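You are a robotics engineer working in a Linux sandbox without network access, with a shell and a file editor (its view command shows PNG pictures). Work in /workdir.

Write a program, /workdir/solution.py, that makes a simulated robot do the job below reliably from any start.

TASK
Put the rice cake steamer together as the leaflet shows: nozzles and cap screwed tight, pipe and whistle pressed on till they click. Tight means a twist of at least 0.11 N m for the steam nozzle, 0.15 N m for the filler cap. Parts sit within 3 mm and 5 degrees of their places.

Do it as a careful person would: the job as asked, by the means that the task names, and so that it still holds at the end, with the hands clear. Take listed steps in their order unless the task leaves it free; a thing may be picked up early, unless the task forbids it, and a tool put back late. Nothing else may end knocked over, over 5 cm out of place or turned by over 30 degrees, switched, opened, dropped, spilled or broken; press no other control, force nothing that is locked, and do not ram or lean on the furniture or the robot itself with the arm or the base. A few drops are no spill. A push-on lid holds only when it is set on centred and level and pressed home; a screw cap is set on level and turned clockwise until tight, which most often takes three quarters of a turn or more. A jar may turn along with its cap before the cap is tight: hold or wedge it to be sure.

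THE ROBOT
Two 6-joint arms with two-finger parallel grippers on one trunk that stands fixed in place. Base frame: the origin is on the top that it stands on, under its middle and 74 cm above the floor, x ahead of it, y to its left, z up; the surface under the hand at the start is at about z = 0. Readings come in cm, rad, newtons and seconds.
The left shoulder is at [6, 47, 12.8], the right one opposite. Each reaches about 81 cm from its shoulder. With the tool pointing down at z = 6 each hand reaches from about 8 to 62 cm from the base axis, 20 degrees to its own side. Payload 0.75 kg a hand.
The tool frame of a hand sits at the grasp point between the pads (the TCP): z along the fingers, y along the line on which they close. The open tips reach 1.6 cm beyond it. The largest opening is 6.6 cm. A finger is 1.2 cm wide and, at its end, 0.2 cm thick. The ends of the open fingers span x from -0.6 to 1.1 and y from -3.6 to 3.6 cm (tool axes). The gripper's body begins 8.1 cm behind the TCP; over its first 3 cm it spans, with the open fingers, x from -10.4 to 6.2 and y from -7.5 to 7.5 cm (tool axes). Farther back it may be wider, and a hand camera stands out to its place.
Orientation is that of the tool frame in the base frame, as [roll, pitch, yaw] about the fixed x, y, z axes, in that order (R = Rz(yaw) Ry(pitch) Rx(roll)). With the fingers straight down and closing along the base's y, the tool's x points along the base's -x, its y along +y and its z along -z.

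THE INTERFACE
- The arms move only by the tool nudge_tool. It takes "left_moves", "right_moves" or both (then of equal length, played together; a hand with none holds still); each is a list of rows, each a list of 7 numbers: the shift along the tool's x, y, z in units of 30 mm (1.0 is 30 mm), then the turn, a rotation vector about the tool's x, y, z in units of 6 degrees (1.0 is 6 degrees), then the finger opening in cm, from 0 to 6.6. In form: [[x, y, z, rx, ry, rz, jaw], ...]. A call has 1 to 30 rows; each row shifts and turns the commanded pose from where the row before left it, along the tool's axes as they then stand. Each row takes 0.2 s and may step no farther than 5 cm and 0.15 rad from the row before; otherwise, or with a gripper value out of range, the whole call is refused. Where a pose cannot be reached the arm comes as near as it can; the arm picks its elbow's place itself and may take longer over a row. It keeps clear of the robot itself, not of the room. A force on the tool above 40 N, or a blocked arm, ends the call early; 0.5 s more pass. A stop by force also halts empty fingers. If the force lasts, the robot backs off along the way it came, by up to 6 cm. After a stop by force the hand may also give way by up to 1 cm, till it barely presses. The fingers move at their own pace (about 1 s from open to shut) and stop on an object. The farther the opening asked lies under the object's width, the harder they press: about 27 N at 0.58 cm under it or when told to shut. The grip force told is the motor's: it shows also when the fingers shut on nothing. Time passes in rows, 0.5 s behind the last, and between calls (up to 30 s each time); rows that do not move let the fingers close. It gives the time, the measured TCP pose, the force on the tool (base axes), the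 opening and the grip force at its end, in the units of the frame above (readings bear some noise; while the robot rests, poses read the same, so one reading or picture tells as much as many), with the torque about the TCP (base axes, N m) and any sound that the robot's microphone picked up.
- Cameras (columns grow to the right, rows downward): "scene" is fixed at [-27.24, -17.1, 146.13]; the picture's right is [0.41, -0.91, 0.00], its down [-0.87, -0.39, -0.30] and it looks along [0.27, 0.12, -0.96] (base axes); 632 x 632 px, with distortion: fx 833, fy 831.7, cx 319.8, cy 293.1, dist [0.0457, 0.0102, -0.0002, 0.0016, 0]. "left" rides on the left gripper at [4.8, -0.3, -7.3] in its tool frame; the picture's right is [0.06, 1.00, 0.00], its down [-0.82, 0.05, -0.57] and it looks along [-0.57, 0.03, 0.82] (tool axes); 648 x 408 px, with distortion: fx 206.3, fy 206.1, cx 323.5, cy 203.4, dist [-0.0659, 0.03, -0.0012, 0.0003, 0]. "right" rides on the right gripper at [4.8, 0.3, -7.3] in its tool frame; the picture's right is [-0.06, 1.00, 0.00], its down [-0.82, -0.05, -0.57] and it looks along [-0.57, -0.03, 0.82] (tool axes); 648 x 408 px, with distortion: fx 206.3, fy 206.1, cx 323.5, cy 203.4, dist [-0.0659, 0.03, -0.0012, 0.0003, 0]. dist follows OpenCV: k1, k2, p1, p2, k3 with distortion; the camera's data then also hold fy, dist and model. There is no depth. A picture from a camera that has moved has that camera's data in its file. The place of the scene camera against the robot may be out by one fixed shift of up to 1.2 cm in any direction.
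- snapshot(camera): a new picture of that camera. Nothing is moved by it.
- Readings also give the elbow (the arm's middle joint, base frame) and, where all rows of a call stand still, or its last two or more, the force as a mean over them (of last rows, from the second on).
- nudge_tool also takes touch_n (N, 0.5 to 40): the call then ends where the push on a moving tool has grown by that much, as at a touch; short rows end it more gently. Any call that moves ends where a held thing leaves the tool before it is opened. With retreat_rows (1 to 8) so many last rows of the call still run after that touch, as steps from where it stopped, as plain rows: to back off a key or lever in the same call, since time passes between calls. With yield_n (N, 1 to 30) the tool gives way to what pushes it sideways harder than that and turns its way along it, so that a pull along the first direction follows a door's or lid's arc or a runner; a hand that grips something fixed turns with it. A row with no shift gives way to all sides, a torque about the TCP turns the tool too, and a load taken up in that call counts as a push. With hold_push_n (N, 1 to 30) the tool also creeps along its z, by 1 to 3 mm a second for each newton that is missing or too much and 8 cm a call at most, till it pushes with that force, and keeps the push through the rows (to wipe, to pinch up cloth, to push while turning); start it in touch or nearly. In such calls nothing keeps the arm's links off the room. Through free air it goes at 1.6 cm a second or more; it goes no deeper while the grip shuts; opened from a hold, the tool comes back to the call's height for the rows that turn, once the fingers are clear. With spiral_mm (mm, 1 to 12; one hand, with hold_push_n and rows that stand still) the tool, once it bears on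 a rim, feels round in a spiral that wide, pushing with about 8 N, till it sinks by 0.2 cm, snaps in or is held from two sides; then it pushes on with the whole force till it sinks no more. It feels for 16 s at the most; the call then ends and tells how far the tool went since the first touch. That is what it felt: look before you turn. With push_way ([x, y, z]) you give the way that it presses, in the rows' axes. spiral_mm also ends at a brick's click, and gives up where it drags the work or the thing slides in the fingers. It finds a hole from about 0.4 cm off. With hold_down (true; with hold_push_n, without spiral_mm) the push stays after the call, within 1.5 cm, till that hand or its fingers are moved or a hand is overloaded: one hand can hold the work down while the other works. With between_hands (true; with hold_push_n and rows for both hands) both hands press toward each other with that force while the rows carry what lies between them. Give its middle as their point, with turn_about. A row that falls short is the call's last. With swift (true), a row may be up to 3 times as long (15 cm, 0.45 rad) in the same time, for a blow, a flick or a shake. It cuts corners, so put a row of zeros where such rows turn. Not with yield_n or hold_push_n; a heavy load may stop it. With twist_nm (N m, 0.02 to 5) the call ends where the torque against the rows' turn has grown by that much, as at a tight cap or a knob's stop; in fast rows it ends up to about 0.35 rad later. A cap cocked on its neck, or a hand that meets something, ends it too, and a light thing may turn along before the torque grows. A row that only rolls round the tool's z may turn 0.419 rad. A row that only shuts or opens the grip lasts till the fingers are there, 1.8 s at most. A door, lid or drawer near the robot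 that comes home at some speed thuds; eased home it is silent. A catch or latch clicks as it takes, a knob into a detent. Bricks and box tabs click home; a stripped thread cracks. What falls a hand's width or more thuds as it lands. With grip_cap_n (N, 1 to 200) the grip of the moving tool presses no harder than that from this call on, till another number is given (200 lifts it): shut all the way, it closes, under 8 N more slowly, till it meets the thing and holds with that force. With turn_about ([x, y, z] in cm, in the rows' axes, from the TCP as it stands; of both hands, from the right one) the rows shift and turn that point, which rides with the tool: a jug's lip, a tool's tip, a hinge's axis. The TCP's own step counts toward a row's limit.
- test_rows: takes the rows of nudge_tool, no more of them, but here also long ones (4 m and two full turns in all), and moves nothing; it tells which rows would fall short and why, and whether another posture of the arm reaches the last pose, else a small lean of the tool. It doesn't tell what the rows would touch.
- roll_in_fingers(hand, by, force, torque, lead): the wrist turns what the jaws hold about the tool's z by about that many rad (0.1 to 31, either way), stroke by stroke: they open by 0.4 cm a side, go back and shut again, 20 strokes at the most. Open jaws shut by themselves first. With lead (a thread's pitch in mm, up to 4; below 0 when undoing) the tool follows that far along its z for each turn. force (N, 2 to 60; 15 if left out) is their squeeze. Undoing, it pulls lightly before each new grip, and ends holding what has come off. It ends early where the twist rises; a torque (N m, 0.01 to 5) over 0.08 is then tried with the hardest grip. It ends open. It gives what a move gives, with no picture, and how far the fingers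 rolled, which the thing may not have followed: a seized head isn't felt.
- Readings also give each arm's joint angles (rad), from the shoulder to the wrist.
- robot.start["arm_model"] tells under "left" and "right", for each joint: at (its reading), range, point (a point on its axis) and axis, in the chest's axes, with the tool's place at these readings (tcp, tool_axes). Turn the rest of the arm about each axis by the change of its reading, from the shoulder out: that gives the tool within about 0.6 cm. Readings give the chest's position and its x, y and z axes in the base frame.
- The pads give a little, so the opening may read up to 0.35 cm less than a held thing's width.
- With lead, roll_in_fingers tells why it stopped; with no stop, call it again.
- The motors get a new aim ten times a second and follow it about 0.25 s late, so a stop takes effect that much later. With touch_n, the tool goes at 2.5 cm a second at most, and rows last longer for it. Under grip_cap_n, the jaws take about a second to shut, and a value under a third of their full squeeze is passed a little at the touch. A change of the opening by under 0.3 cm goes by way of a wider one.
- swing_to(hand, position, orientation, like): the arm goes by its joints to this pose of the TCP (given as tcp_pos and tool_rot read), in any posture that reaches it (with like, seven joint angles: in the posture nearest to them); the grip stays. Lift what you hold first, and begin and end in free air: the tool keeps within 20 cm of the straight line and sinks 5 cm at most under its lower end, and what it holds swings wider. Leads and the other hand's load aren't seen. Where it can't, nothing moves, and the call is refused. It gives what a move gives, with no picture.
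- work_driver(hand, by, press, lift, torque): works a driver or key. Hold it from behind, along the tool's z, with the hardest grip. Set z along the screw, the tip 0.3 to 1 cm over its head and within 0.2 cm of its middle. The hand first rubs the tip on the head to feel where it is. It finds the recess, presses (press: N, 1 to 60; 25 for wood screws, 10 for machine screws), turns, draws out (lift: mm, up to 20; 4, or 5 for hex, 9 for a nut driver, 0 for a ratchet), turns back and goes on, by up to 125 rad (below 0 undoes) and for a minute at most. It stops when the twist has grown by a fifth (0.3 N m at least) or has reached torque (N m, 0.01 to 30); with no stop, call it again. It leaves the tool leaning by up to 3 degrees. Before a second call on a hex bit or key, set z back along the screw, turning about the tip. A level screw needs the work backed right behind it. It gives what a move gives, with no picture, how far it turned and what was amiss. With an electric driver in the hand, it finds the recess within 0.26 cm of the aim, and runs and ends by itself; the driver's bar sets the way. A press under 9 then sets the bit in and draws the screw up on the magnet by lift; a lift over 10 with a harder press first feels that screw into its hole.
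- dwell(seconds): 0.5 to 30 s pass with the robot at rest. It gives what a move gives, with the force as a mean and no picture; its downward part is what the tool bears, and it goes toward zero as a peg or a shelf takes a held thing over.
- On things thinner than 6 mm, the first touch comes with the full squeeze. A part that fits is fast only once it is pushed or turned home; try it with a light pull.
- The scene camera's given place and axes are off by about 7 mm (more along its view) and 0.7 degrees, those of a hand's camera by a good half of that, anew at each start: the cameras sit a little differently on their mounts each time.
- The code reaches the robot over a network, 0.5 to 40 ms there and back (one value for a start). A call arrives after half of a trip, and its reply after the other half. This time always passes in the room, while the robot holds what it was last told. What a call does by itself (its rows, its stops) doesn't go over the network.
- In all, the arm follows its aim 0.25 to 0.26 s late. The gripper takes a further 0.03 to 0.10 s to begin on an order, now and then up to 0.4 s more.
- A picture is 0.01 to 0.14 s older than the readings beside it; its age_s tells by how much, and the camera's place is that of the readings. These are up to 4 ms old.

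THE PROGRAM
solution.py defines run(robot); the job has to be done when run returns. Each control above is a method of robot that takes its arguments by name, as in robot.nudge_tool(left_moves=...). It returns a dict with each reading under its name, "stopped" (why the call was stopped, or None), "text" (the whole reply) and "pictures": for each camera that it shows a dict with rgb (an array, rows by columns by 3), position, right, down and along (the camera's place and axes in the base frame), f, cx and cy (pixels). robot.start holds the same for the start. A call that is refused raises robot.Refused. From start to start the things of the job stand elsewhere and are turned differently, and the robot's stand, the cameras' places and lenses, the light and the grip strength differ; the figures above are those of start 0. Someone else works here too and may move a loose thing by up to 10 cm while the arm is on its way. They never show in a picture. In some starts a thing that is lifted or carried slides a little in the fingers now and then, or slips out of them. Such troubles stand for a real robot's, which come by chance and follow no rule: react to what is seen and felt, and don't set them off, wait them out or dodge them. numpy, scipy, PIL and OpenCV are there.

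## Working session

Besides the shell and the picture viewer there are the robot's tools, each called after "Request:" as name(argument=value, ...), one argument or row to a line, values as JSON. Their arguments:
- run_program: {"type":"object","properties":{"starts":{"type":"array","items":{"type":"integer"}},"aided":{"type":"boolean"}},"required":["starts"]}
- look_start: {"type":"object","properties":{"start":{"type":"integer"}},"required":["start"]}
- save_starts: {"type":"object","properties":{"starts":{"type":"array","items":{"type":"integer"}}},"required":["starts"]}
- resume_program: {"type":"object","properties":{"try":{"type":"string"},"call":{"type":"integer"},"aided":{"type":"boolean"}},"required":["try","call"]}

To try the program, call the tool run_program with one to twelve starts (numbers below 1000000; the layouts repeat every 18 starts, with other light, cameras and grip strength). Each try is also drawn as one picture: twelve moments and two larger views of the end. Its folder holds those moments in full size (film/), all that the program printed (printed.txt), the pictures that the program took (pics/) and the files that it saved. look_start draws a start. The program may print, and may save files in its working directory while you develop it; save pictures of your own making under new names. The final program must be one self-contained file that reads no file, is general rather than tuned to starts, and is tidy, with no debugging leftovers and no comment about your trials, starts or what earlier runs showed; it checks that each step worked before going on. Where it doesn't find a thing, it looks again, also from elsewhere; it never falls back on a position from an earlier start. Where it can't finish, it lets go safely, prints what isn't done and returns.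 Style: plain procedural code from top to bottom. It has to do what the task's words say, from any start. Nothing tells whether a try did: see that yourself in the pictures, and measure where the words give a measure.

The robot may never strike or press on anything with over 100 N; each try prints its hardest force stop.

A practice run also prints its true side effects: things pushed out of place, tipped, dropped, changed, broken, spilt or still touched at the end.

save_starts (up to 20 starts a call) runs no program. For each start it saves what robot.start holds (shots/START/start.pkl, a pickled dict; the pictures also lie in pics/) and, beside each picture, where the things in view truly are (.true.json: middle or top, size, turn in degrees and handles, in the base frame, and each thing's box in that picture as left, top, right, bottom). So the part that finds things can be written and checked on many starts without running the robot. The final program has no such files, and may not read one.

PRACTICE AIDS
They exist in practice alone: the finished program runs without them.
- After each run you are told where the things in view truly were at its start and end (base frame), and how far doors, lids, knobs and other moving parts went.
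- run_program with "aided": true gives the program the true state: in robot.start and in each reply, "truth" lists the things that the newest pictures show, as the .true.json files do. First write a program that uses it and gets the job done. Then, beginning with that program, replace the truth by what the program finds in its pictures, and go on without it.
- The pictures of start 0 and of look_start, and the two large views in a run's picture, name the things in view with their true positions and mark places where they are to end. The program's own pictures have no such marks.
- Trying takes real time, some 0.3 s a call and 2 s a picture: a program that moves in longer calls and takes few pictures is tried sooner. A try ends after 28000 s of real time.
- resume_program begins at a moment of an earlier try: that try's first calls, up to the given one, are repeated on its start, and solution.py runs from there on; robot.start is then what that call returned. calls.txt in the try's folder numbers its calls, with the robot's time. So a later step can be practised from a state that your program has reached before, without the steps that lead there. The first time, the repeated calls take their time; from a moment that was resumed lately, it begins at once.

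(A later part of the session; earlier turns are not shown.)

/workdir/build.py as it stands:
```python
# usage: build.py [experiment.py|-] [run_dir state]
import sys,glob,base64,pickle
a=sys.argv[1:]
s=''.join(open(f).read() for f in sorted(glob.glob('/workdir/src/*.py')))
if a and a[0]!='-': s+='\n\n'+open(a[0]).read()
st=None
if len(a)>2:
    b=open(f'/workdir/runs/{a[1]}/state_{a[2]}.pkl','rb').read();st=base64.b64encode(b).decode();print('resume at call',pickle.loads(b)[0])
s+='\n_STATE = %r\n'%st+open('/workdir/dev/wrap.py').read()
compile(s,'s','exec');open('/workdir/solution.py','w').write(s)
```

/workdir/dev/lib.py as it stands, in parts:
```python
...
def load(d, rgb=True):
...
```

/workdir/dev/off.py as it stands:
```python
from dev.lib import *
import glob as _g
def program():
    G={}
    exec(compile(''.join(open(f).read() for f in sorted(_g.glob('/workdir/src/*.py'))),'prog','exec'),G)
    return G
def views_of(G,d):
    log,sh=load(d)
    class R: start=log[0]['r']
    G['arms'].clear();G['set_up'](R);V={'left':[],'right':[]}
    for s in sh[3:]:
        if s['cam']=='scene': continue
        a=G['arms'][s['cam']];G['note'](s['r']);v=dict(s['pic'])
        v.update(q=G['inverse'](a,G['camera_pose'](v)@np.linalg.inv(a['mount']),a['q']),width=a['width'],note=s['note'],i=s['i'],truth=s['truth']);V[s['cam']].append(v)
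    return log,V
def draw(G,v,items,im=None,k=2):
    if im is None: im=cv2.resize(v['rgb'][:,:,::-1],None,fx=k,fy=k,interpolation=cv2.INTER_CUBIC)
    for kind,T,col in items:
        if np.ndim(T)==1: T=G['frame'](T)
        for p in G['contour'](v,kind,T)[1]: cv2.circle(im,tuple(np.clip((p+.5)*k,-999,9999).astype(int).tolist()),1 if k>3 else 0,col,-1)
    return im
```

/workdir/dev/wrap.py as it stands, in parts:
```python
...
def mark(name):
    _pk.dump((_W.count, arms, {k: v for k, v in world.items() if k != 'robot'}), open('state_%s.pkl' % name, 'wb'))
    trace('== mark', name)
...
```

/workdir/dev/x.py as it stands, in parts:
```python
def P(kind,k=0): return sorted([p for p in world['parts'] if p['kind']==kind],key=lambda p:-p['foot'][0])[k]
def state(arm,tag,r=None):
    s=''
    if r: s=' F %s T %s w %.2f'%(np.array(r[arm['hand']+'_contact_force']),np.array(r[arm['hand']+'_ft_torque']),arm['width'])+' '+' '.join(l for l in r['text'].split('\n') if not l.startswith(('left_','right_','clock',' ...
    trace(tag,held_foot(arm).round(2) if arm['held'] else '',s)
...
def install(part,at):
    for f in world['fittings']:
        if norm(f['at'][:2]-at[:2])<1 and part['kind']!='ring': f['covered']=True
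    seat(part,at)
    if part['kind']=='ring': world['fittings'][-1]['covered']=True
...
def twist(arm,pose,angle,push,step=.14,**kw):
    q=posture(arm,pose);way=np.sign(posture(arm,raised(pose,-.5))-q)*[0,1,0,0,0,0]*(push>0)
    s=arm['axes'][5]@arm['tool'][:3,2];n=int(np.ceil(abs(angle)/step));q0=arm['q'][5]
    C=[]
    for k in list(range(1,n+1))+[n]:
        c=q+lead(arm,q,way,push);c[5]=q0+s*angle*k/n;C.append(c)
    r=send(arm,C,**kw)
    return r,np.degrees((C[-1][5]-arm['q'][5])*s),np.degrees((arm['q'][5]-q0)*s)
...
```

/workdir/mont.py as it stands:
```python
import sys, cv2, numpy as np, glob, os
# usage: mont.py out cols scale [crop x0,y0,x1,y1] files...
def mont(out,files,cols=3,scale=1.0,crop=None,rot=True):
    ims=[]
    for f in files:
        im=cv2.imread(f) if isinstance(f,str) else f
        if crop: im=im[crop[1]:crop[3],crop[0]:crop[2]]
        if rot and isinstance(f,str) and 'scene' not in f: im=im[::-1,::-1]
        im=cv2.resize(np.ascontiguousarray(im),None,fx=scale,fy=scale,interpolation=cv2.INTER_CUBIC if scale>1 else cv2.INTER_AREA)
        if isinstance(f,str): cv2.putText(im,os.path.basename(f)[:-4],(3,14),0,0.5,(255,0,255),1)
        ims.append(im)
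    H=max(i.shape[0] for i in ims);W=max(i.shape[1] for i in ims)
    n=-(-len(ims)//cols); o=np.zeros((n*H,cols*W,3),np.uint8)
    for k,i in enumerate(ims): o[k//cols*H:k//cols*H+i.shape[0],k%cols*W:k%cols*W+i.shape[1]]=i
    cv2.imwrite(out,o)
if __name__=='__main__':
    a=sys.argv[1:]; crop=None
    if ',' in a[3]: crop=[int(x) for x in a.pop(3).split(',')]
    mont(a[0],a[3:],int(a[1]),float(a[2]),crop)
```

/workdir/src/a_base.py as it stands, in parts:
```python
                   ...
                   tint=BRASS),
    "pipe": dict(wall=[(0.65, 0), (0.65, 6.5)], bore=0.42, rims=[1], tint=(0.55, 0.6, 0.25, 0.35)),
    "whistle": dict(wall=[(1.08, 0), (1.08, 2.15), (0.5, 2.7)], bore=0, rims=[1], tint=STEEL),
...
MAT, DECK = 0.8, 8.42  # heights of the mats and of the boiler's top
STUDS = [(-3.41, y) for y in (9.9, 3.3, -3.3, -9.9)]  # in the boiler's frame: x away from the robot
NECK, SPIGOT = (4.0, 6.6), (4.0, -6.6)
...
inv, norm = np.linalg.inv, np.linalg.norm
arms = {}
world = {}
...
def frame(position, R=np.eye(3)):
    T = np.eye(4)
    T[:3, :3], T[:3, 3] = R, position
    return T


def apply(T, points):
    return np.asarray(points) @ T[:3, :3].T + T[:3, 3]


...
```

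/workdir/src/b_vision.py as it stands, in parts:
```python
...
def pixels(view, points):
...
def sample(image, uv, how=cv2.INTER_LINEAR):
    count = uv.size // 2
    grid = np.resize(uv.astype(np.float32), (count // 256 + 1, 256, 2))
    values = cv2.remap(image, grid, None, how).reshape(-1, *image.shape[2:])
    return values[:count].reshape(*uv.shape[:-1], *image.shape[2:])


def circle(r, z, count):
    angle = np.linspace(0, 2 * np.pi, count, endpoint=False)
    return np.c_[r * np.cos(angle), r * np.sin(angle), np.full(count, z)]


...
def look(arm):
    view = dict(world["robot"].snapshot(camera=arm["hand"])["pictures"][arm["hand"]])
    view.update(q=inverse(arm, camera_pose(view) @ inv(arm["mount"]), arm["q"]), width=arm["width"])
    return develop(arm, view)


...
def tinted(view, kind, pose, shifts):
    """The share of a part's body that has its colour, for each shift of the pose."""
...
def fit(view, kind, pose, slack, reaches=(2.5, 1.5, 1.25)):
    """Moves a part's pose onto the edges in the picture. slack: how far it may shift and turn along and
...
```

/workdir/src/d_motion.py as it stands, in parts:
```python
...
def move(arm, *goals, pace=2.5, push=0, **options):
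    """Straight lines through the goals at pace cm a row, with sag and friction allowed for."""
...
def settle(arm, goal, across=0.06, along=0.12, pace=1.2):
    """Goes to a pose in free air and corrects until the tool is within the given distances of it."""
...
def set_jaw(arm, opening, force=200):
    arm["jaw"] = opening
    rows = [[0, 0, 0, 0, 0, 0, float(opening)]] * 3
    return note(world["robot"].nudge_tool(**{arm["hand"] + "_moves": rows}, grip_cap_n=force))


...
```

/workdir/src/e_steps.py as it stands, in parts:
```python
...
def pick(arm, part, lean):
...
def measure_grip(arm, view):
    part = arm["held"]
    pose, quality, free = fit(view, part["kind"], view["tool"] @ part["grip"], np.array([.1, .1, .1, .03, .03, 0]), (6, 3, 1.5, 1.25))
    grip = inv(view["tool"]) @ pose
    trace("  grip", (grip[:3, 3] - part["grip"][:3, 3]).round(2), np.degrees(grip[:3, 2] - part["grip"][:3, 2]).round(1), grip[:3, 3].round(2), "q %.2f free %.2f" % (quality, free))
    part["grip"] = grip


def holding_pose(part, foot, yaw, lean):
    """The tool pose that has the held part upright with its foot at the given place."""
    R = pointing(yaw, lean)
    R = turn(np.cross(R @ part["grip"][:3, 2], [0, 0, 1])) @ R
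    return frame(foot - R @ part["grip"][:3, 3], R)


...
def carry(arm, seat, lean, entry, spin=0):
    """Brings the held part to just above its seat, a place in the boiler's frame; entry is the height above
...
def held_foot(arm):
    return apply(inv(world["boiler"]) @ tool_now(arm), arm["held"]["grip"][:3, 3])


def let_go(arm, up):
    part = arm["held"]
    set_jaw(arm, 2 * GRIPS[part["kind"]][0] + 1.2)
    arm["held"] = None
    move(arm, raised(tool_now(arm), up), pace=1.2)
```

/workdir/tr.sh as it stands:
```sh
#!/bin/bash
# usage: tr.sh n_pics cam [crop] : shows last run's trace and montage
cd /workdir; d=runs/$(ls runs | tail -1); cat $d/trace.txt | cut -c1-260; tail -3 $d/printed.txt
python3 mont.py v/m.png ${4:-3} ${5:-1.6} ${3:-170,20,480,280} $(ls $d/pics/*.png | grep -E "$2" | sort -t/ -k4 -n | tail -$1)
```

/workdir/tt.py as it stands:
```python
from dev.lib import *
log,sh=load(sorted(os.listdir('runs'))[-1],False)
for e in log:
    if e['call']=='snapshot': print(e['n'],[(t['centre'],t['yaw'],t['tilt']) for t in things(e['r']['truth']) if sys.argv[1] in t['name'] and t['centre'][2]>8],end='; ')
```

```bash
cd /workdir; ./tr.sh 9 'right' | grep -v settle; python3 tt.py nozzle
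```

```text
  50 pick nozzle [ 27.  -20.1   0.8] lean 0
  51   yaw 90 room 1.4
  51 travel [ 27.  -20.1  10. ] room 3.0 0 0
  53   seen (array([-0.  ,  0.02,  0.  ]), array([0.6 , 1.  , 0.86]))
  55   seen (array([-0.01, -0.01,  0.  ]), array([0.67, 1.  , 0.58]))
  59   width 2.81
  60   grip [-0.1  -0.02  0.01] [-0.4  0.   0. ] [-0.09 -0.04  2.86] q 0.62 free 0.64
  62   grip [ 0.   -0.01 -0.02] [0.  0.4 0. ] [-0.09 -0.05  2.84] q 0.62 free 0.64
  63   yaw 80 room 1.5
  63 travel [15.7 -5.1 15.2] room 2.0 6 0
  65   grip [-0.    0.    0.03] [-0.3 -0.3  0. ] [-0.09 -0.04  2.87] q 0.61 free 0.64
  65      stud [-0.01  0.01  0.  ] [0.76 1.   0.86]
  65      neck [-0.   -0.02  0.  ] [0.52 1.   0.99]
  68   grip [-0.    0.    0.01] [-0.1 -0.1  0. ] [-0.09 -0.04  2.88] q 0.61 free 0.64
  68 == mark nhover
  69 9.4 [-3.48 -9.91  9.41]  F [-0.6  2.2 -0.7] T [-0.12  0.02 -0.02] w 2.81 
  70 9.1 [-3.37 -9.92  9.1 ]  F [ 0.1 -2.7 -3.4] T [ 0.31 -0.05 -0.04] w 2.81 
  71 8.8 [-3.35 -9.87  8.8 ]  F [-0.2 -2.  -6.8] T [ 0.26 -0.19 -0.01] w 2.81 
  72 8.6 [-3.39 -9.9   8.8 ]  F [-0.2 -0.5 -0.1] T [ 0.09 -0.09 -0.01] w 2.81 
  73 8.4 [-3.39 -9.86  8.79]  F [-0.8  1.3 17.2] T [-0.44 -0.15 -0.01] w 2.81 
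  74   grip [0.01 0.   0.01] [-0.8 -0.1  0. ] [-0.09 -0.04  2.89] q 0.62 free 0.64
  74 == mark ndown
  75 turn 137 lag 0.1 [-3.44 -9.88  8.76]  F [1.2 3.2 7.4] T [-0.17  0.04  0.04] w 2.80 
  76   grip [-0.03 -0.04  0.02] [ 1.7  0.9 -0. ] [-0.12 -0.08  2.92] q 0.60 free 0.63
  81 turn 274 lag 0.5 [ -3.52 -10.1    8.8 ]  F [ 0.4 -2.1 -0.6] T [ 0.13 -0.15  0.05] w 2.83 
  82   grip [0.06 0.01 0.11] [ 0.2 -0.5 -0. ] [-0.06 -0.07  3.03] q 0.60 free 0.68
  87 turn 412 lag 0.4 [ -3.49 -10.12   8.74]  F [-0.3 -0.3  2.8] T [-0.1  -0.04  0.04] w 2.79 
  88   grip [0.11 0.   0.09] [-0.8 -0.2 -0. ] [ 0.05 -0.06  3.12] q 0.63 free 0.71
  93 turn 548 lag 1.0 [ -3.46 -10.16   8.6 ]  F [-0.6 -5.7  2.4] T [-0.06 -0.1   0.08] w 2.78 
  94   grip [ 0.2  -0.01  0.02] [-0.4  0.2  0. ] [ 0.25 -0.07  3.14] q 0.62 free 0.71
  99 turn 685 lag 0.7 [-3.63 -9.77  8.55]  F [-1.1 -5.4  2.5] T [-0.13 -0.05  0.09] w 2.83 
 100   grip [0.07 0.01 0.01] [ 0.4 -0.2 -0. ] [ 0.32 -0.06  3.14] q 0.65 free 0.73
 105 turn 822 lag 0.6 [-3.75 -9.53  8.7 ]  F [-2.  -5.7  1.9] T [ 0.07 -0.12  0.05] w 2.78 
 106   grip [-0.21  0.    0.17] [ 0.6  0.1 -0. ] [ 0.11 -0.06  3.31] q 0.61 free 0.73
 111 turn 959 lag 0.1 [-3.71 -9.59  8.56]  F [ 0.5  1.4 -0.3] T [-0.04  0.07  0.  ] w 2.80 
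 112   grip [-0.17  0.01  0.1 ] [ 0.1 -0.2  0. ] [-0.06 -0.05  3.41] q 0.62 free 0.74
 117 STOPPED stopped in row 19 (right hand): the torque grew by the amount asked; the commanded pose is now the measured one
 118 turn 1096 lag 0.9 [-3.54 -9.92  8.47]  F [ 0.4 -0.8  0.3] T [ 0.13  0.17 -0.03] w 2.78 stopped in row 19 (right hand): the torque grew by the amount asked; the commanded pose is now the measured one
 119   grip [ 0.02 -0.01  0.08] [-0.9  0.3  0. ] [-0.04 -0.06  3.49] q 0.61 free 0.73
 119 == mark ntight
53 []; 55 []; 60 []; 62 []; 65 [([14.7, -5.4, 13.5], 80.0, 1)]; 68 [([14.3, -7.8, 11.1], 80.0, 1)]; 74 [([14.3, -7.7, 10.2], 80.0, 0)]; 76 [([14.4, -7.7, 10.1], -57.0, 0)]; 82 [([14.3, -7.8, 10.1], 165.0, 0)]; 88 [([14.3, -7.8, 10.0], 28.0, 0)]; 94 [([14.3, -7.8, 10.0], -111.0, 0)]; 100 [([14.1, -7.5, 9.9], 112.0, 0)]; 106 [([14.1, -7.5, 9.8], -24.0, 0)]; 112 [([14.2, -7.6, 9.8], -160.0, 0)]; 119 [([14.3, -7.7, 9.7], 71.0, 0)]; 123 [([14.3, -7.7, 9.7], 71.0, 0)]; 
```

View /workdir/v/m.png

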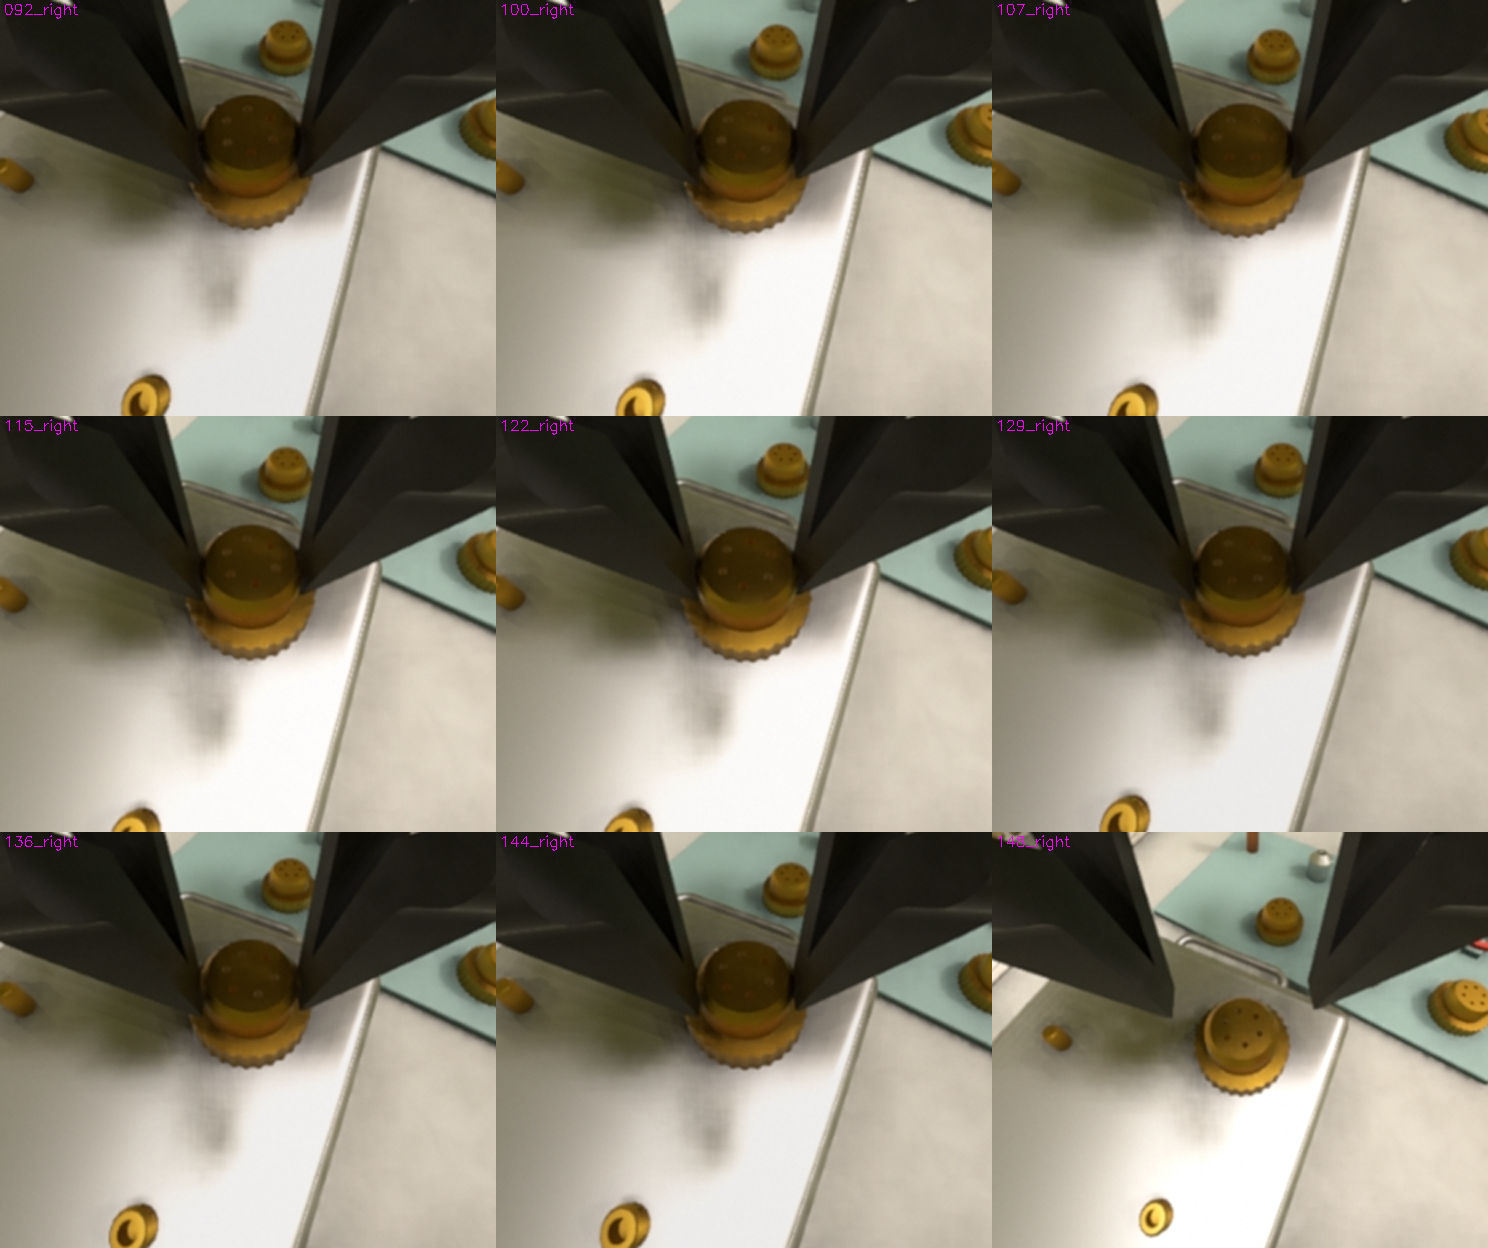

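```bash
cd /workdir; cat dev/x3.py - > dev/x.py <<'EOF'
def experiment(robot):
    arm=arms['right'];part=arm['held'];at=np.r_[STUDS[3],DECK];yaw=world['yaw']
    set_jaw(arm,4.2)
    part['grip']=frame([0,0,2.85],np.diag([-1.,1,-1]))
    pose=holding_pose(part,apply(world['boiler'],at+[-.08,0,0]),yaw,0)
    settle(arm,pose)
    for force in (8,12,16,40):
        twist(arm,pose,-.45,0)
        set_jaw(arm,0,force)
        for k in range(3):
            r,lag,did=twist(arm,pose,.15,0,step=.04);state(arm,'F%d did %.1f lag %.1f gf %.0f'%(force,did,lag,r['right_grip_force']),r)
        twist(arm,pose,.001,0);set_jaw(arm,4.2)
        look(arm)
    install(part,at);let_go(arm,4);mark('n1')
    part=P('pipe');at=np.r_[SPIGOT,DECK]
    pick(arm,part,0)
    yaw=carry(arm,at,0,1.3);world['yaw']=yaw;mark('phover')
    goal=lambda z:holding_pose(part,apply(world['boiler'],np.r_[at[:2],z]),yaw,0)
    for z,push in ((9.7,0),(9.3,0),(8.9,0),(8.6,0),(8.4,3),(8.4,8),(8.4,14)):
        r=move(arm,goal(z),pace=.3,push=push);state(arm,(z,push),r)
    measure_grip(arm,look(arm));mark('pdown')
    let_go(arm,6);look(arm)
EOF
python3 build.py dev/x.py 018_start3 ntight
```

```text
resume at call 119
```

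Request:
resume_program(
  try="018_start3",
  call=119,
  aided=true,
)

```text
start 3: the program ran to its end; ended at 273 s after 41 calls; force stops 0; side effects: none; picture: runs/019_start3/film.png
truly, at the start (base frame, cm): boiler middle [16.7, 2.5, 5.1], turned -84.0 degrees; bamboo mould middle [26.2, 34.8, 4.3], turned 89.0 degrees; mould lid middle [26.1, 26.8, 2.4], turned 89.0 degrees; bamboo mould middle [18.8, 34.9, 4.3], turned 89.0 degrees; mould lid middle [18.7, 26.9, 2.4], turned 89.0 degrees; bamboo mould middle [11.4, 35.0, 4.3], turned 89.0 degrees; mould lid middle [11.3, 27.0, 2.4], turned 89.0 degrees; bamboo mould middle [4.8, 33.0, 4.3], turned 73.0 degrees; mould lid middle [3.9, 27.2, 2.4], turned 89.0 degrees; sealing ring middle [3.7, -28.5, 1.9], turned 90.0 degrees; steam nozzle middle [25.9, -20.5, 2.1], turned 90.0 degrees; steam nozzle middle [18.5, -20.5, 2.1], turned 90.0 degrees; steam nozzle middle [11.1, -20.5, 2.1], turned 90.0 degrees; steam nozzle middle [3.7, -20.5, 2.1], turned 90.0 degrees; filler cap middle [11.1, -28.5, 1.8], turned 90.0 degrees; whistle pipe middle [25.9, -28.5, 4.1], turned 90.0 degrees
truly, at the end (base frame, cm): boiler middle [16.6, 2.5, 5.1], turned -84.0 degrees; bamboo mould middle [26.2, 34.8, 4.3], turned 89.0 degrees; mould lid middle [26.1, 26.8, 2.4], turned 89.0 degrees; bamboo mould middle [18.8, 34.9, 4.3], turned 89.0 degrees; mould lid middle [18.7, 26.9, 2.4], turned 89.0 degrees; bamboo mould middle [11.4, 35.0, 4.3], turned 89.0 degrees; mould lid middle [11.3, 27.0, 2.4], turned 89.0 degrees; bamboo mould middle [4.8, 33.0, 4.3], turned 73.0 degrees; mould lid middle [3.9, 27.2, 2.4], turned 89.0 degrees; sealing ring middle [3.7, -28.5, 1.9], turned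 90.0 degrees; steam nozzle middle [14.3, -7.7, 9.7], turned 65.0 degrees; steam nozzle middle [18.5, -20.5, 2.1], turned 90.0 degrees; steam nozzle middle [11.1, -20.5, 2.1], turned 90.0 degrees; steam nozzle middle [3.7, -20.5, 2.1], turned 90.0 degrees; filler cap middle [11.1, -28.5, 1.8], turned 90.0 degrees; whistle pipe middle [25.9, -28.5, 4.1], turned 90.0 degrees
CRASH
```

```bash
cd /workdir; ./tr.sh 3 'right' 0,0,648,408 2 1.3 | grep -v settle; python3 tt.py nozzle
```

```text
 126 F8 did 7.4 lag 1.2 gf 9 [-3.51 -9.88  8.47]  F [0.2 2.1 0.3] T [-0.17 -0.08  0.2 ] w 2.81 
 127 F8 did 7.8 lag 0.8 gf 9 [-3.52 -9.89  8.46]  F [-0.2  2.1  1. ] T [-0.12 -0.02  0.15] w 2.81 
 128 F8 did 7.6 lag 1.0 gf 9 [-3.52 -9.89  8.46]  F [0.6 1.8 0.9] T [-0.14 -0.04  0.15] w 2.81 
 134 F12 did 7.4 lag 1.2 gf 11 [-3.51 -9.89  8.46]  F [0.1 1.6 1.5] T [-0.12 -0.02  0.23] w 2.78 
 135 F12 did 7.3 lag 1.3 gf 11 [-3.52 -9.88  8.46]  F [-1.   2.4  1.2] T [-0.11 -0.02  0.23] w 2.81 
 136 F12 did 7.5 lag 1.1 gf 11 [-3.53 -9.9   8.46]  F [0.  1.7 0.4] T [-0.13 -0.04  0.2 ] w 2.82 
 142 F16 did 7.6 lag 1.0 gf 14 [-3.52 -9.94  8.47]  F [-0.6 -0.6 -0.5] T [-0.07 -0.09  0.17] w 2.82 
 143 F16 did 7.3 lag 1.3 gf 14 [-3.52 -9.93  8.48]  F [-1.4 -1.6 -0.3] T [-0.04  0.02  0.3 ] w 2.79 
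 144 F16 did 7.3 lag 1.3 gf 14 [-3.54 -9.92  8.48]  F [-1.3 -1.3  0.4] T [-0.02 -0.01  0.22] w 2.82 
 150 F40 did 7.3 lag 1.3 gf 30 [-3.53 -9.92  8.49]  F [0.8 2.6 1. ] T [-0.17  0.06  0.29] w 2.80 
 151 F40 did 7.5 lag 1.1 gf 30 [-3.53 -9.93  8.48]  F [-0.5 -3.4  0.1] T [ 0.32 -0.09  0.28] w 2.77 
 152 F40 did 6.9 lag 1.7 gf 30 [-3.54 -9.92  8.49]  F [-0.6  0.1  1.3] T [-0.23  0.03  0.43] w 2.78 
 157 == mark n1
 157 pick pipe [ 27.2 -28.    0.8] lean 0
 158   yaw 90 room 1.8
 158 travel [ 27.2 -27.7  13.8] room 2.3 0 0
 160   seen None
 160 CRASH Traceback (most recent call last):
  File "solution.py", line 891, in run
    _run(_W)
    ~~~~^^^^
  File "solution.py", line 848, in experiment
    pick(arm,part,0)
    ~~~~^^^^^^^^^^^^
  File "solution.py", line 715, in pick
    raise Trouble("the %s is not where it was" % kind)
<run_path>.Trouble: the pipe is not where it was

CRASH
131 [([14.3, -7.7, 9.7], 71.0, 0)]; 139 [([14.3, -7.7, 9.7], 65.0, 0)]; 147 [([14.3, -7.7, 9.7], 65.0, 0)]; 155 [([14.3, -7.7, 9.7], 65.0, 0)]; 160 []; 
```

View /workdir/v/m.png

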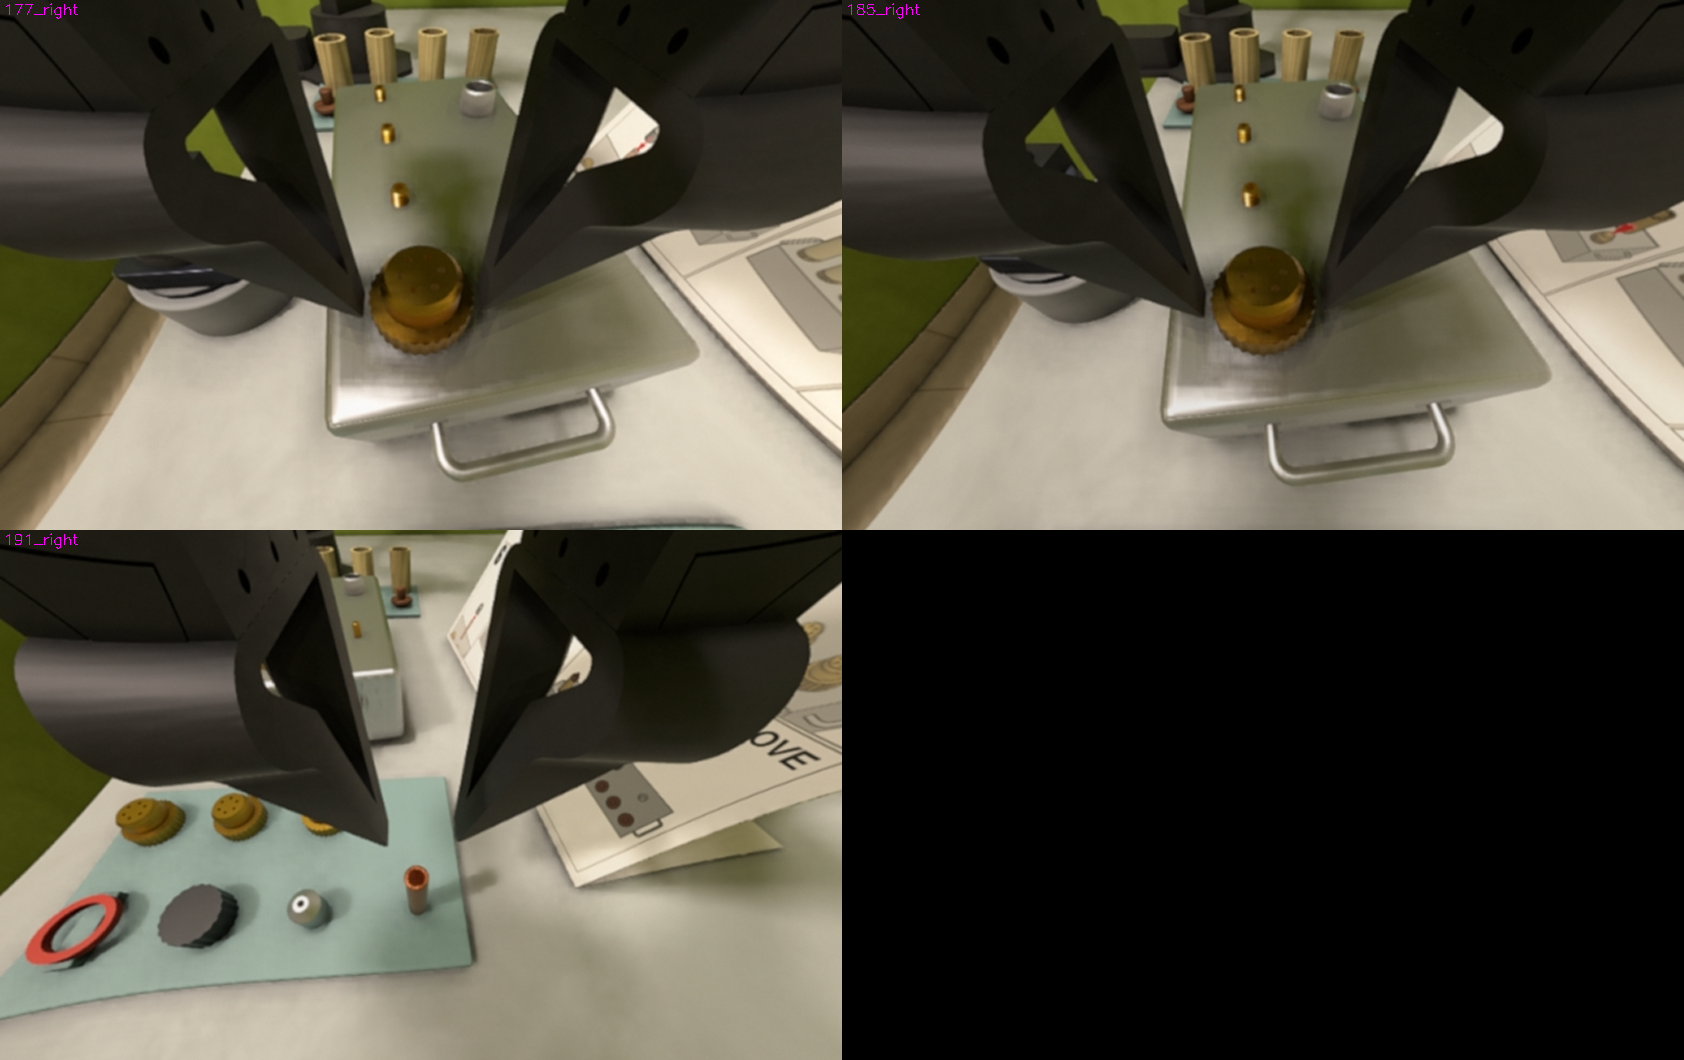

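```bash
cd /workdir; cat dev/lib.py | head -60; cat >> dev/off.py <<'EOF'
def shots(G,d):
    "yields (n, arm, view) with the program's state restored as it was at each snapshot"
    import pickle
    log,sh=load(d)
    for s in sh:
        e=log[s['i']]
        if e['call']!='snapshot' or s['cam']=='scene': continue
        a,w=pickle.loads(e['state']);G['arms'].clear();G['arms'].update(a);G['world'].clear();G['world'].update(w)
        arm=a[s['cam']];v=dict(s['pic'])
        v.update(q=G['inverse'](arm,G['camera_pose'](v)@np.linalg.inv(arm['mount']),arm['q']),width=arm['width'],truth=s['truth'],file=s.get('file'))
        yield e['n'],arm,G['develop'](arm,v)
def shot(G,d,n):
    for k,arm,v in shots(G,d):
        if k==n: return arm,v
EOF
cat > t30.py <<'EOF'
from dev.off import *
G=program();globals().update({k:v for k,v in G.items() if k[0]!='_'})
arm,v=shot(G,'019_start3',160)
p=[p for p in world['parts'] if p['kind']=='pipe'][0]
print(p['foot'],tinted(v,'pipe',frame(p['foot']),np.zeros((1,3))))
for z in (.2,.55,.9):
    uv=pixels(v,circle(.56,6.5*z,8)+p['foot']);print(sample(v['tint'],uv)[:,:2].round(2).tolist())
print(fit(v,'pipe',frame(p['foot']),np.array([1,1,0,0,0,0]))[1:])
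im=draw(G,v,[(q['kind'],q['foot'],(0,255,0)) for q in world['parts'] if q['foot'][1]<0],k=5)
cv2.imwrite('v/a.png',im[1000:1600,400:1900])
EOF
python3 t30.py
```

```text
import numpy as np, cv2, pickle, glob, json, os, sys
from scipy.spatial.transform import Rotation as Rot
np.set_printoptions(precision=2,suppress=True,linewidth=170)
sys.path.insert(0,'/workdir')
from mont import mont
def load(d, rgb=True):
    d='/workdir/runs/'+d if not d.startswith('/') else d
    log=pickle.load(open(d+'/log.pkl','rb'))
    files={c:sorted(glob.glob(f'{d}/pics/*_{c}.png'),key=lambda f:int(os.path.basename(f).split('_')[0])) for c in('left','right','scene')}
    n={c:0 for c in files}; last=None; shots=[]
    for i,e in enumerate(log):
        if 'clock' in e['r']: last=e['r']
        for c,p in e['r']['pictures'].items():
            p=dict(p); p['file']=files[c][n[c]] if n[c]<len(files[c]) else None; n[c]+=1
            if rgb and p['file']: p['rgb']=cv2.imread(p['file'])[:,:,::-1].copy()
            shots.append(dict(cam=c,pic=p,r=last,i=i,truth=e['r'].get('truth'),note=e['note']))
    return log,shots
def campose(p):
    R=np.array([p['right'],p['down'],p['along']]).T
    u,_,vt=np.linalg.svd(R)
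    return np.array(p['position'],float),u@vt
def proj(p,Xc):
    Xc=np.asarray(Xc,float)
    x=Xc[...,0]/Xc[...,2];y=Xc[...,1]/Xc[...,2];k1,k2,p1,p2,k3=p['dist'];r2=x*x+y*y
    g=1+r2*(k1+r2*(k2+r2*k3))
    return np.stack([p['f']*(x*g+2*p1*x*y+p2*(r2+2*x*x))+p['cx'],p['fy']*(y*g+p1*(r2+2*y*y)+2*p2*x*y)+p['cy']],-1)
def K(p): return np.array([[p['f'],0,p['cx']],[0,p['fy'],p['cy']],[0,0,1]])
def rays(p,uv):
    x=cv2.undistortPointsIter(np.asarray(uv,float).reshape(-1,1,2),K(p),np.array(p['dist'],float),None,None,(3,50,1e-9)).reshape(-1,2)
    return np.c_[x,np.ones(len(x))]
def things(t): return t['things'] if isinstance(t,dict) else t
def fk(m,q,full=False):
    R=np.eye(3);t=np.zeros(3);ax=[];pt=[]
    for j in (0,1,3,4,5,6):
        a=np.array(m['axis'][j],float);a/=np.linalg.norm(a);p=np.array(m['point'][j])
        ax.append(R@a);pt.append(R@p+t+[0,0,12.8])
        Q=Rot.from_rotvec(a*(q[j]-m['at'][j])).as_matrix()
        t=t+R@(p-Q@p);R=R@Q
    u,_,vt=np.linalg.svd(np.array(m['tool_axes']).T)
    o=(R@np.array(m['tcp'])+t+[0,0,12.8],R@u@vt)
    return o+(np.array(ax),np.array(pt)) if full else o
def pose(r,h):
    return np.array(r[h+'_tcp_pos']), Rot.from_euler('xyz',r[h+'_tool_rot']).as_matrix()
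J=[0,1,3,4,5,6]
def ik(m,p,R,q):
    q=np.array(q,float)
    for _ in range(20):
        t,Q,ax,pt=fk(m,q,True)
        e=np.r_[p-t,20*Rot.from_matrix(R@Q.T).as_rotvec()]
        if abs(e).max()<1e-4: break
        A=np.c_[np.cross(ax,t-pt),20*ax].T
        q[J]+=np.linalg.solve(A.T@A+1e-3*np.eye(6),A.T@e)
    return q
[ 27.23 -28.03   0.8 ] [0.21]
[[-0.10000000149011612, 0.05000000074505806], [0.03999999910593033, 0.14000000059604645], [0.1599999964237213, 0.20999999344348907], [0.11999999731779099, 0.1899999976158142], [0.03999999910593033, 0.14000000059604645], [0.09000000357627869, 0.15000000596046448], [0.07999999821186066, 0.18000000715255737], [-0.03999999910593033, 0.10999999940395355]]
[[-0.11999999731779099, 0.029999999329447746], [0.36000001430511475, 0.38999998569488525], [0.8299999833106995, 0.9700000286102295], [0.49000000953674316, 0.46000000834465027], [0.10000000149011612, 0.15000000596046448], [0.10000000149011612, 0.18000000715255737], [0.10000000149011612, 0.20000000298023224], [-0.05000000074505806, 0.10000000149011612]]
[[-0.019999999552965164, 0.029999999329447746], [0.3799999952316284, 0.25999999046325684], [0.7200000286102295, 0.8199999928474426], [0.8100000023841858, 0.8500000238418579], [0.5199999809265137, 0.5199999809265137], [0.4099999964237213, 0.3700000047683716], [0.25, 0.2800000011920929], [0.009999999776482582, 0.10000000149011612]]
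(np.float64(0.7043391094570193), np.float64(1.0))
```

View /workdir/v/a.png

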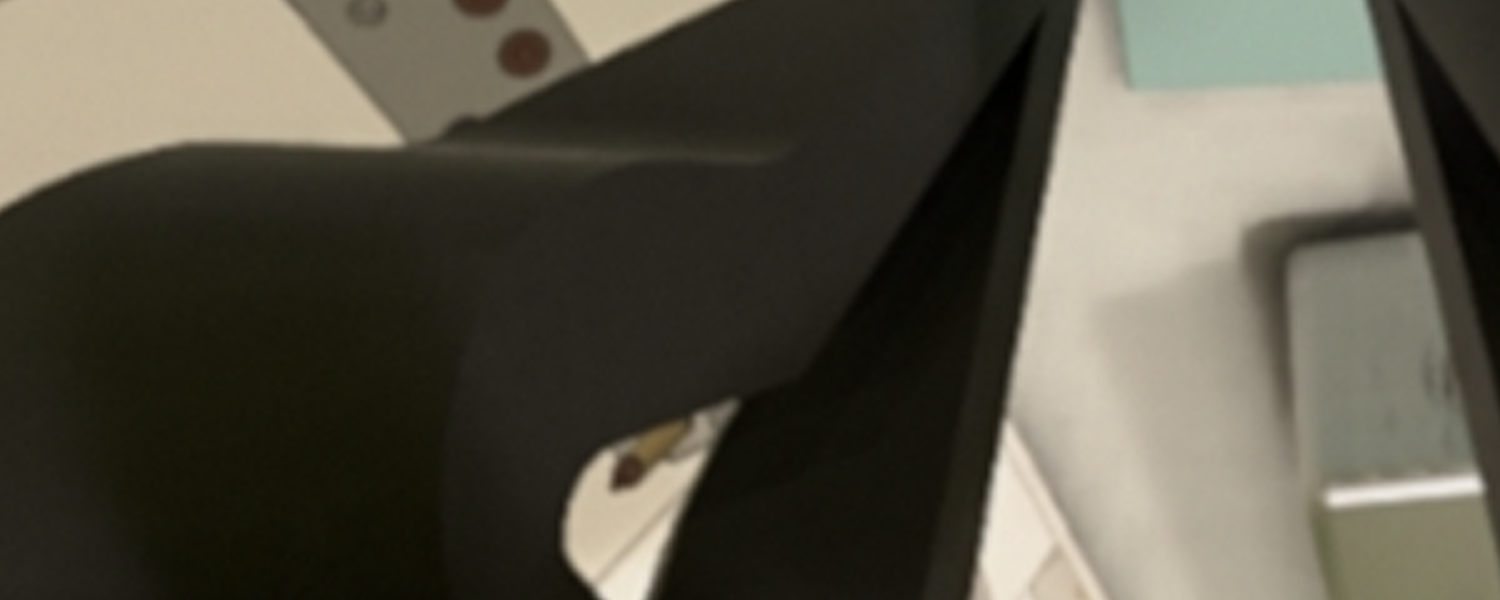

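```bash
cd /workdir; cat >> t30.py <<'EOF'
print(v['file'],v['rgb'].shape,im.shape,pixels(v,p['foot']))
from dev.lib import load
log,sh=load('019_start3',False);print([(s['cam'],s['pic']['file'].split('/')[-1]) for s in sh][-4:])
cv2.imwrite('v/b.png',cv2.resize(im,None,fx=.3,fy=.3,interpolation=cv2.INTER_AREA))
EOF
python3 t30.py | tail -2; ls runs/019_start3/pics | grep png | tail -8
```

```text
None (408, 648, 3) (2040, 3240, 3) [324.91 118.29]
[('right', '168_right.png'), ('right', '177_right.png'), ('right', '185_right.png'), ('right', '191_right.png')]
146_right.png
159_right.png
168_right.png
177_right.png
185_right.png
191_right.png
```

View /workdir/v/b.png

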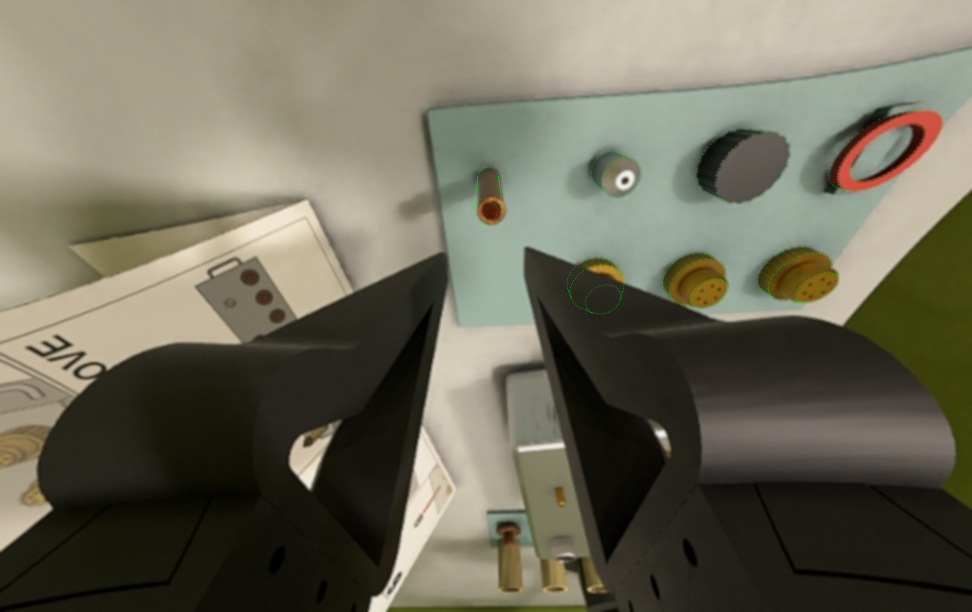

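```bash
cd /workdir; sed -i 's/tint=(0.55, 0.6, 0.25, 0.35)/tint=(0.48, 0.52, 0.36, 0.42)/' src/a_base.py; python3 t30.py | head -1
cat dev/x3.py - > dev/x.py <<'EOF'
def press(arm,part,at,entry,lean,steps):
    pick(arm,part,lean)
    yaw=carry(arm,at,lean,entry);world['yaw']=yaw;mark(part['kind']+'hover')
    goal=lambda z:holding_pose(part,apply(world['boiler'],np.r_[at[:2],z]),yaw,lean)
    for z,push in steps:
        r=move(arm,goal(at[2]+z),pace=.3,push=push);state(arm,(z,push),r)
    measure_grip(arm,look(arm));state(arm,'end');mark(part['kind']+'down')
    at=np.r_[at[:2],held_foot(arm)[2]]
    install(part,at);let_go(arm,6);look(arm);mark(part['kind']+'on')
    return at
def experiment(robot):
    arm=arms['right']
    at=press(arm,P('pipe'),np.r_[SPIGOT,DECK],1.3,0,((1.3,0),(.9,0),(.5,0),(.2,0),(0,3),(0,8),(0,14)))
    world['fittings'][-1]['covered']=False
    press(arm,P('whistle'),at+[0,0,5.5],1.0,0,((1,0),(.6,0),(.2,0),(-.2,0),(-.5,3),(-.5,8),(-.5,14)))
EOF
python3 build.py dev/x.py 019_start3 n1
```

```text
[ 27.23 -28.03   0.8 ] [0.38]
resume at call 157
```

Request:
resume_program(
  try="019_start3",
  call=157,
  aided=true,
)

```text
start 3: the program ran to its end; ended at 307 s after 33 calls; force stops 0; side effects: none; picture: runs/020_start3/film.png
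truly, at the start (base frame, cm): boiler middle [16.7, 2.5, 5.1], turned -84.0 degrees; bamboo mould middle [26.2, 34.8, 4.3], turned 89.0 degrees; mould lid middle [26.1, 26.8, 2.4], turned 89.0 degrees; bamboo mould middle [18.8, 34.9, 4.3], turned 89.0 degrees; mould lid middle [18.7, 26.9, 2.4], turned 89.0 degrees; bamboo mould middle [11.4, 35.0, 4.3], turned 89.0 degrees; mould lid middle [11.3, 27.0, 2.4], turned 89.0 degrees; bamboo mould middle [4.8, 33.0, 4.3], turned 73.0 degrees; mould lid middle [3.9, 27.2, 2.4], turned 89.0 degrees; sealing ring middle [3.7, -28.5, 1.9], turned 90.0 degrees; steam nozzle middle [25.9, -20.5, 2.1], turned 90.0 degrees; steam nozzle middle [18.5, -20.5, 2.1], turned 90.0 degrees; steam nozzle middle [11.1, -20.5, 2.1], turned 90.0 degrees; steam nozzle middle [3.7, -20.5, 2.1], turned 90.0 degrees; filler cap middle [11.1, -28.5, 1.8], turned 90.0 degrees; whistle pipe middle [25.9, -28.5, 4.1], turned 90.0 degrees
truly, at the end (base frame, cm): boiler middle [16.6, 2.5, 5.1], turned -84.0 degrees; bamboo mould middle [26.2, 34.8, 4.3], turned 89.0 degrees; mould lid middle [26.1, 26.8, 2.4], turned 89.0 degrees; bamboo mould middle [18.8, 34.9, 4.3], turned 89.0 degrees; mould lid middle [18.7, 26.9, 2.4], turned 89.0 degrees; bamboo mould middle [11.4, 35.0, 4.3], turned 89.0 degrees; mould lid middle [11.3, 27.0, 2.4], turned 89.0 degrees; bamboo mould middle [4.8, 33.0, 4.3], turned 73.0 degrees; mould lid middle [3.9, 27.2, 2.4], turned 89.0 degrees; sealing ring middle [3.7, -28.5, 1.9], turned 90.0 degrees; steam nozzle middle [14.2, -7.7, 9.7], turned 65.0 degrees; steam nozzle middle [18.5, -20.5, 2.1], turned 90.0 degrees; steam nozzle middle [11.1, -20.5, 2.1], turned 90.0 degrees; steam nozzle middle [3.7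, -20.5, 2.1], turned 90.0 degrees; filler cap middle [11.1, -28.5, 1.8], turned 90.0 degrees; whistle pipe middle [21.3, -3.7, 11.7], turned 70.0 degrees
CRASH
```

```bash
cd /workdir; ./tr.sh 9 'right' | grep -v settle | tail -42; python3 tt.py pipe
```

```text
 162   seen (array([ 0.  , -0.01,  0.  ]), array([0.61, 1.  , 0.41]))
 166   width 1.17
 167   grip [-0.12 -0.13 -0.  ] [0.1 1.  0. ] [ 0.29 -0.09  5.02] q 0.62 free 0.43
 169   grip [-0.03  0.    0.06] [-0.  -0.3 -0. ] [ 0.26 -0.09  5.07] q 0.69 free 0.45
 170   yaw 70 room 1.5
 170 travel [23.2 -0.6 17.8] room 1.9 0 4
 172   grip [-0.01 -0.01  0.02] [-0.   0.1  0. ] [ 0.25 -0.1   5.09] q 0.62 free 0.45
 172      stud [-0.13 -0.01  0.  ] [0.74 1.   0.9 ]
 172      stud [-0.15 -0.02  0.  ] [0.83 1.   0.82]
 172      spigot [-0.14 -0.03  0.  ] [0.89 1.   0.61]
 176   grip [ 0.03 -0.01  0.  ] [-0.3  0.1  0. ] [ 0.28 -0.11  5.1 ] q 0.62 free 0.45
 176 == mark pipehover
 177 (1.3, 0) [ 4.05 -6.51  9.82]  F [2.6 1.9 1.1] T [-0.11  0.01  0.02] w 1.17 
 178 (0.9, 0) [ 4.08 -6.56  9.34]  F [1.2 2.3 0.1] T [-0.01 -0.04  0.  ] w 1.17 
 179 (0.5, 0) [ 4.09 -6.57  8.95]  F [ 0.6 -1.5 -2.2] T [ 0.2  -0.05  0.01] w 1.17 
 180 (0.2, 0) [ 4.07 -6.58  8.68]  F [-1.  -3.2 -4.5] T [ 0.35 -0.09  0.04] w 1.17 
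 181 (0, 3) [ 4.11 -6.55  8.32]  F [ 3.1  6.4 13.8] T [-0.36 -0.05  0.  ] w 1.17 heard: snap
 182 (0, 8) [ 4.1  -6.55  8.33]  F [ 2.9  6.1 -3.6] T [ 0.29 -0.1  -0.05] w 1.17 
 183 (0, 14) [ 4.09 -6.56  8.32]  F [ 6.3 16.4  6.2] T [-0.03  0.04 -0.02] w 1.17 
 184   grip [-0.01  0.   -0.01] [0.1 0.1 0. ] [ 0.26 -0.11  5.09] q 0.60 free 0.44
 184 end [ 4.1  -6.54  8.33] 
 184 == mark pipedown
 187 == mark pipeon
 187 pick whistle [ 19.7 -28.2   0.8] lean 0
 188   yaw 60 room 3.0
 188 travel [ 19.9 -27.9  10. ] room 3.3 2 0
 190   seen None
 190 CRASH Traceback (most recent call last):
  File "solution.py", line 884, in run
    _run(_W)
    ~~~~^^^^
  File "solution.py", line 847, in experiment
    press(arm,P('whistle'),at+[0,0,5.5],1.0,0,((1,0),(.6,0),(.2,0),(-.2,0),(-.5,3),(-.5,8),(-.5,14)))
    ~~~~~^^^^^^^^^^^^^^^^^^^^^^^^^^^^^^^^^^^^^^^^^^^^^^^^^^^^^^^^^^^^^^^^^^^^^^^^^^^^^^^^^^^^^^^^^^^^
  File "solution.py", line 834, in press
    pick(arm,part,lean)
    ~~~~^^^^^^^^^^^^^^^
  File "solution.py", line 715, in pick
    raise Trouble("the %s is not where it was" % kind)
<run_path>.Trouble: the whistle is not where it was

CRASH
160 []; 162 []; 167 []; 169 []; 172 [([22.3, -1.4, 16.4], 70.0, 1)]; 176 [([21.2, -3.7, 13.5], 70.0, 0)]; 184 [([21.3, -3.7, 11.7], 70.0, 0)]; 187 [([21.3, -3.7, 11.7], 70.0, 0)]; 190 [([21.3, -3.7, 11.7], 70.0, 0)]; 
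```

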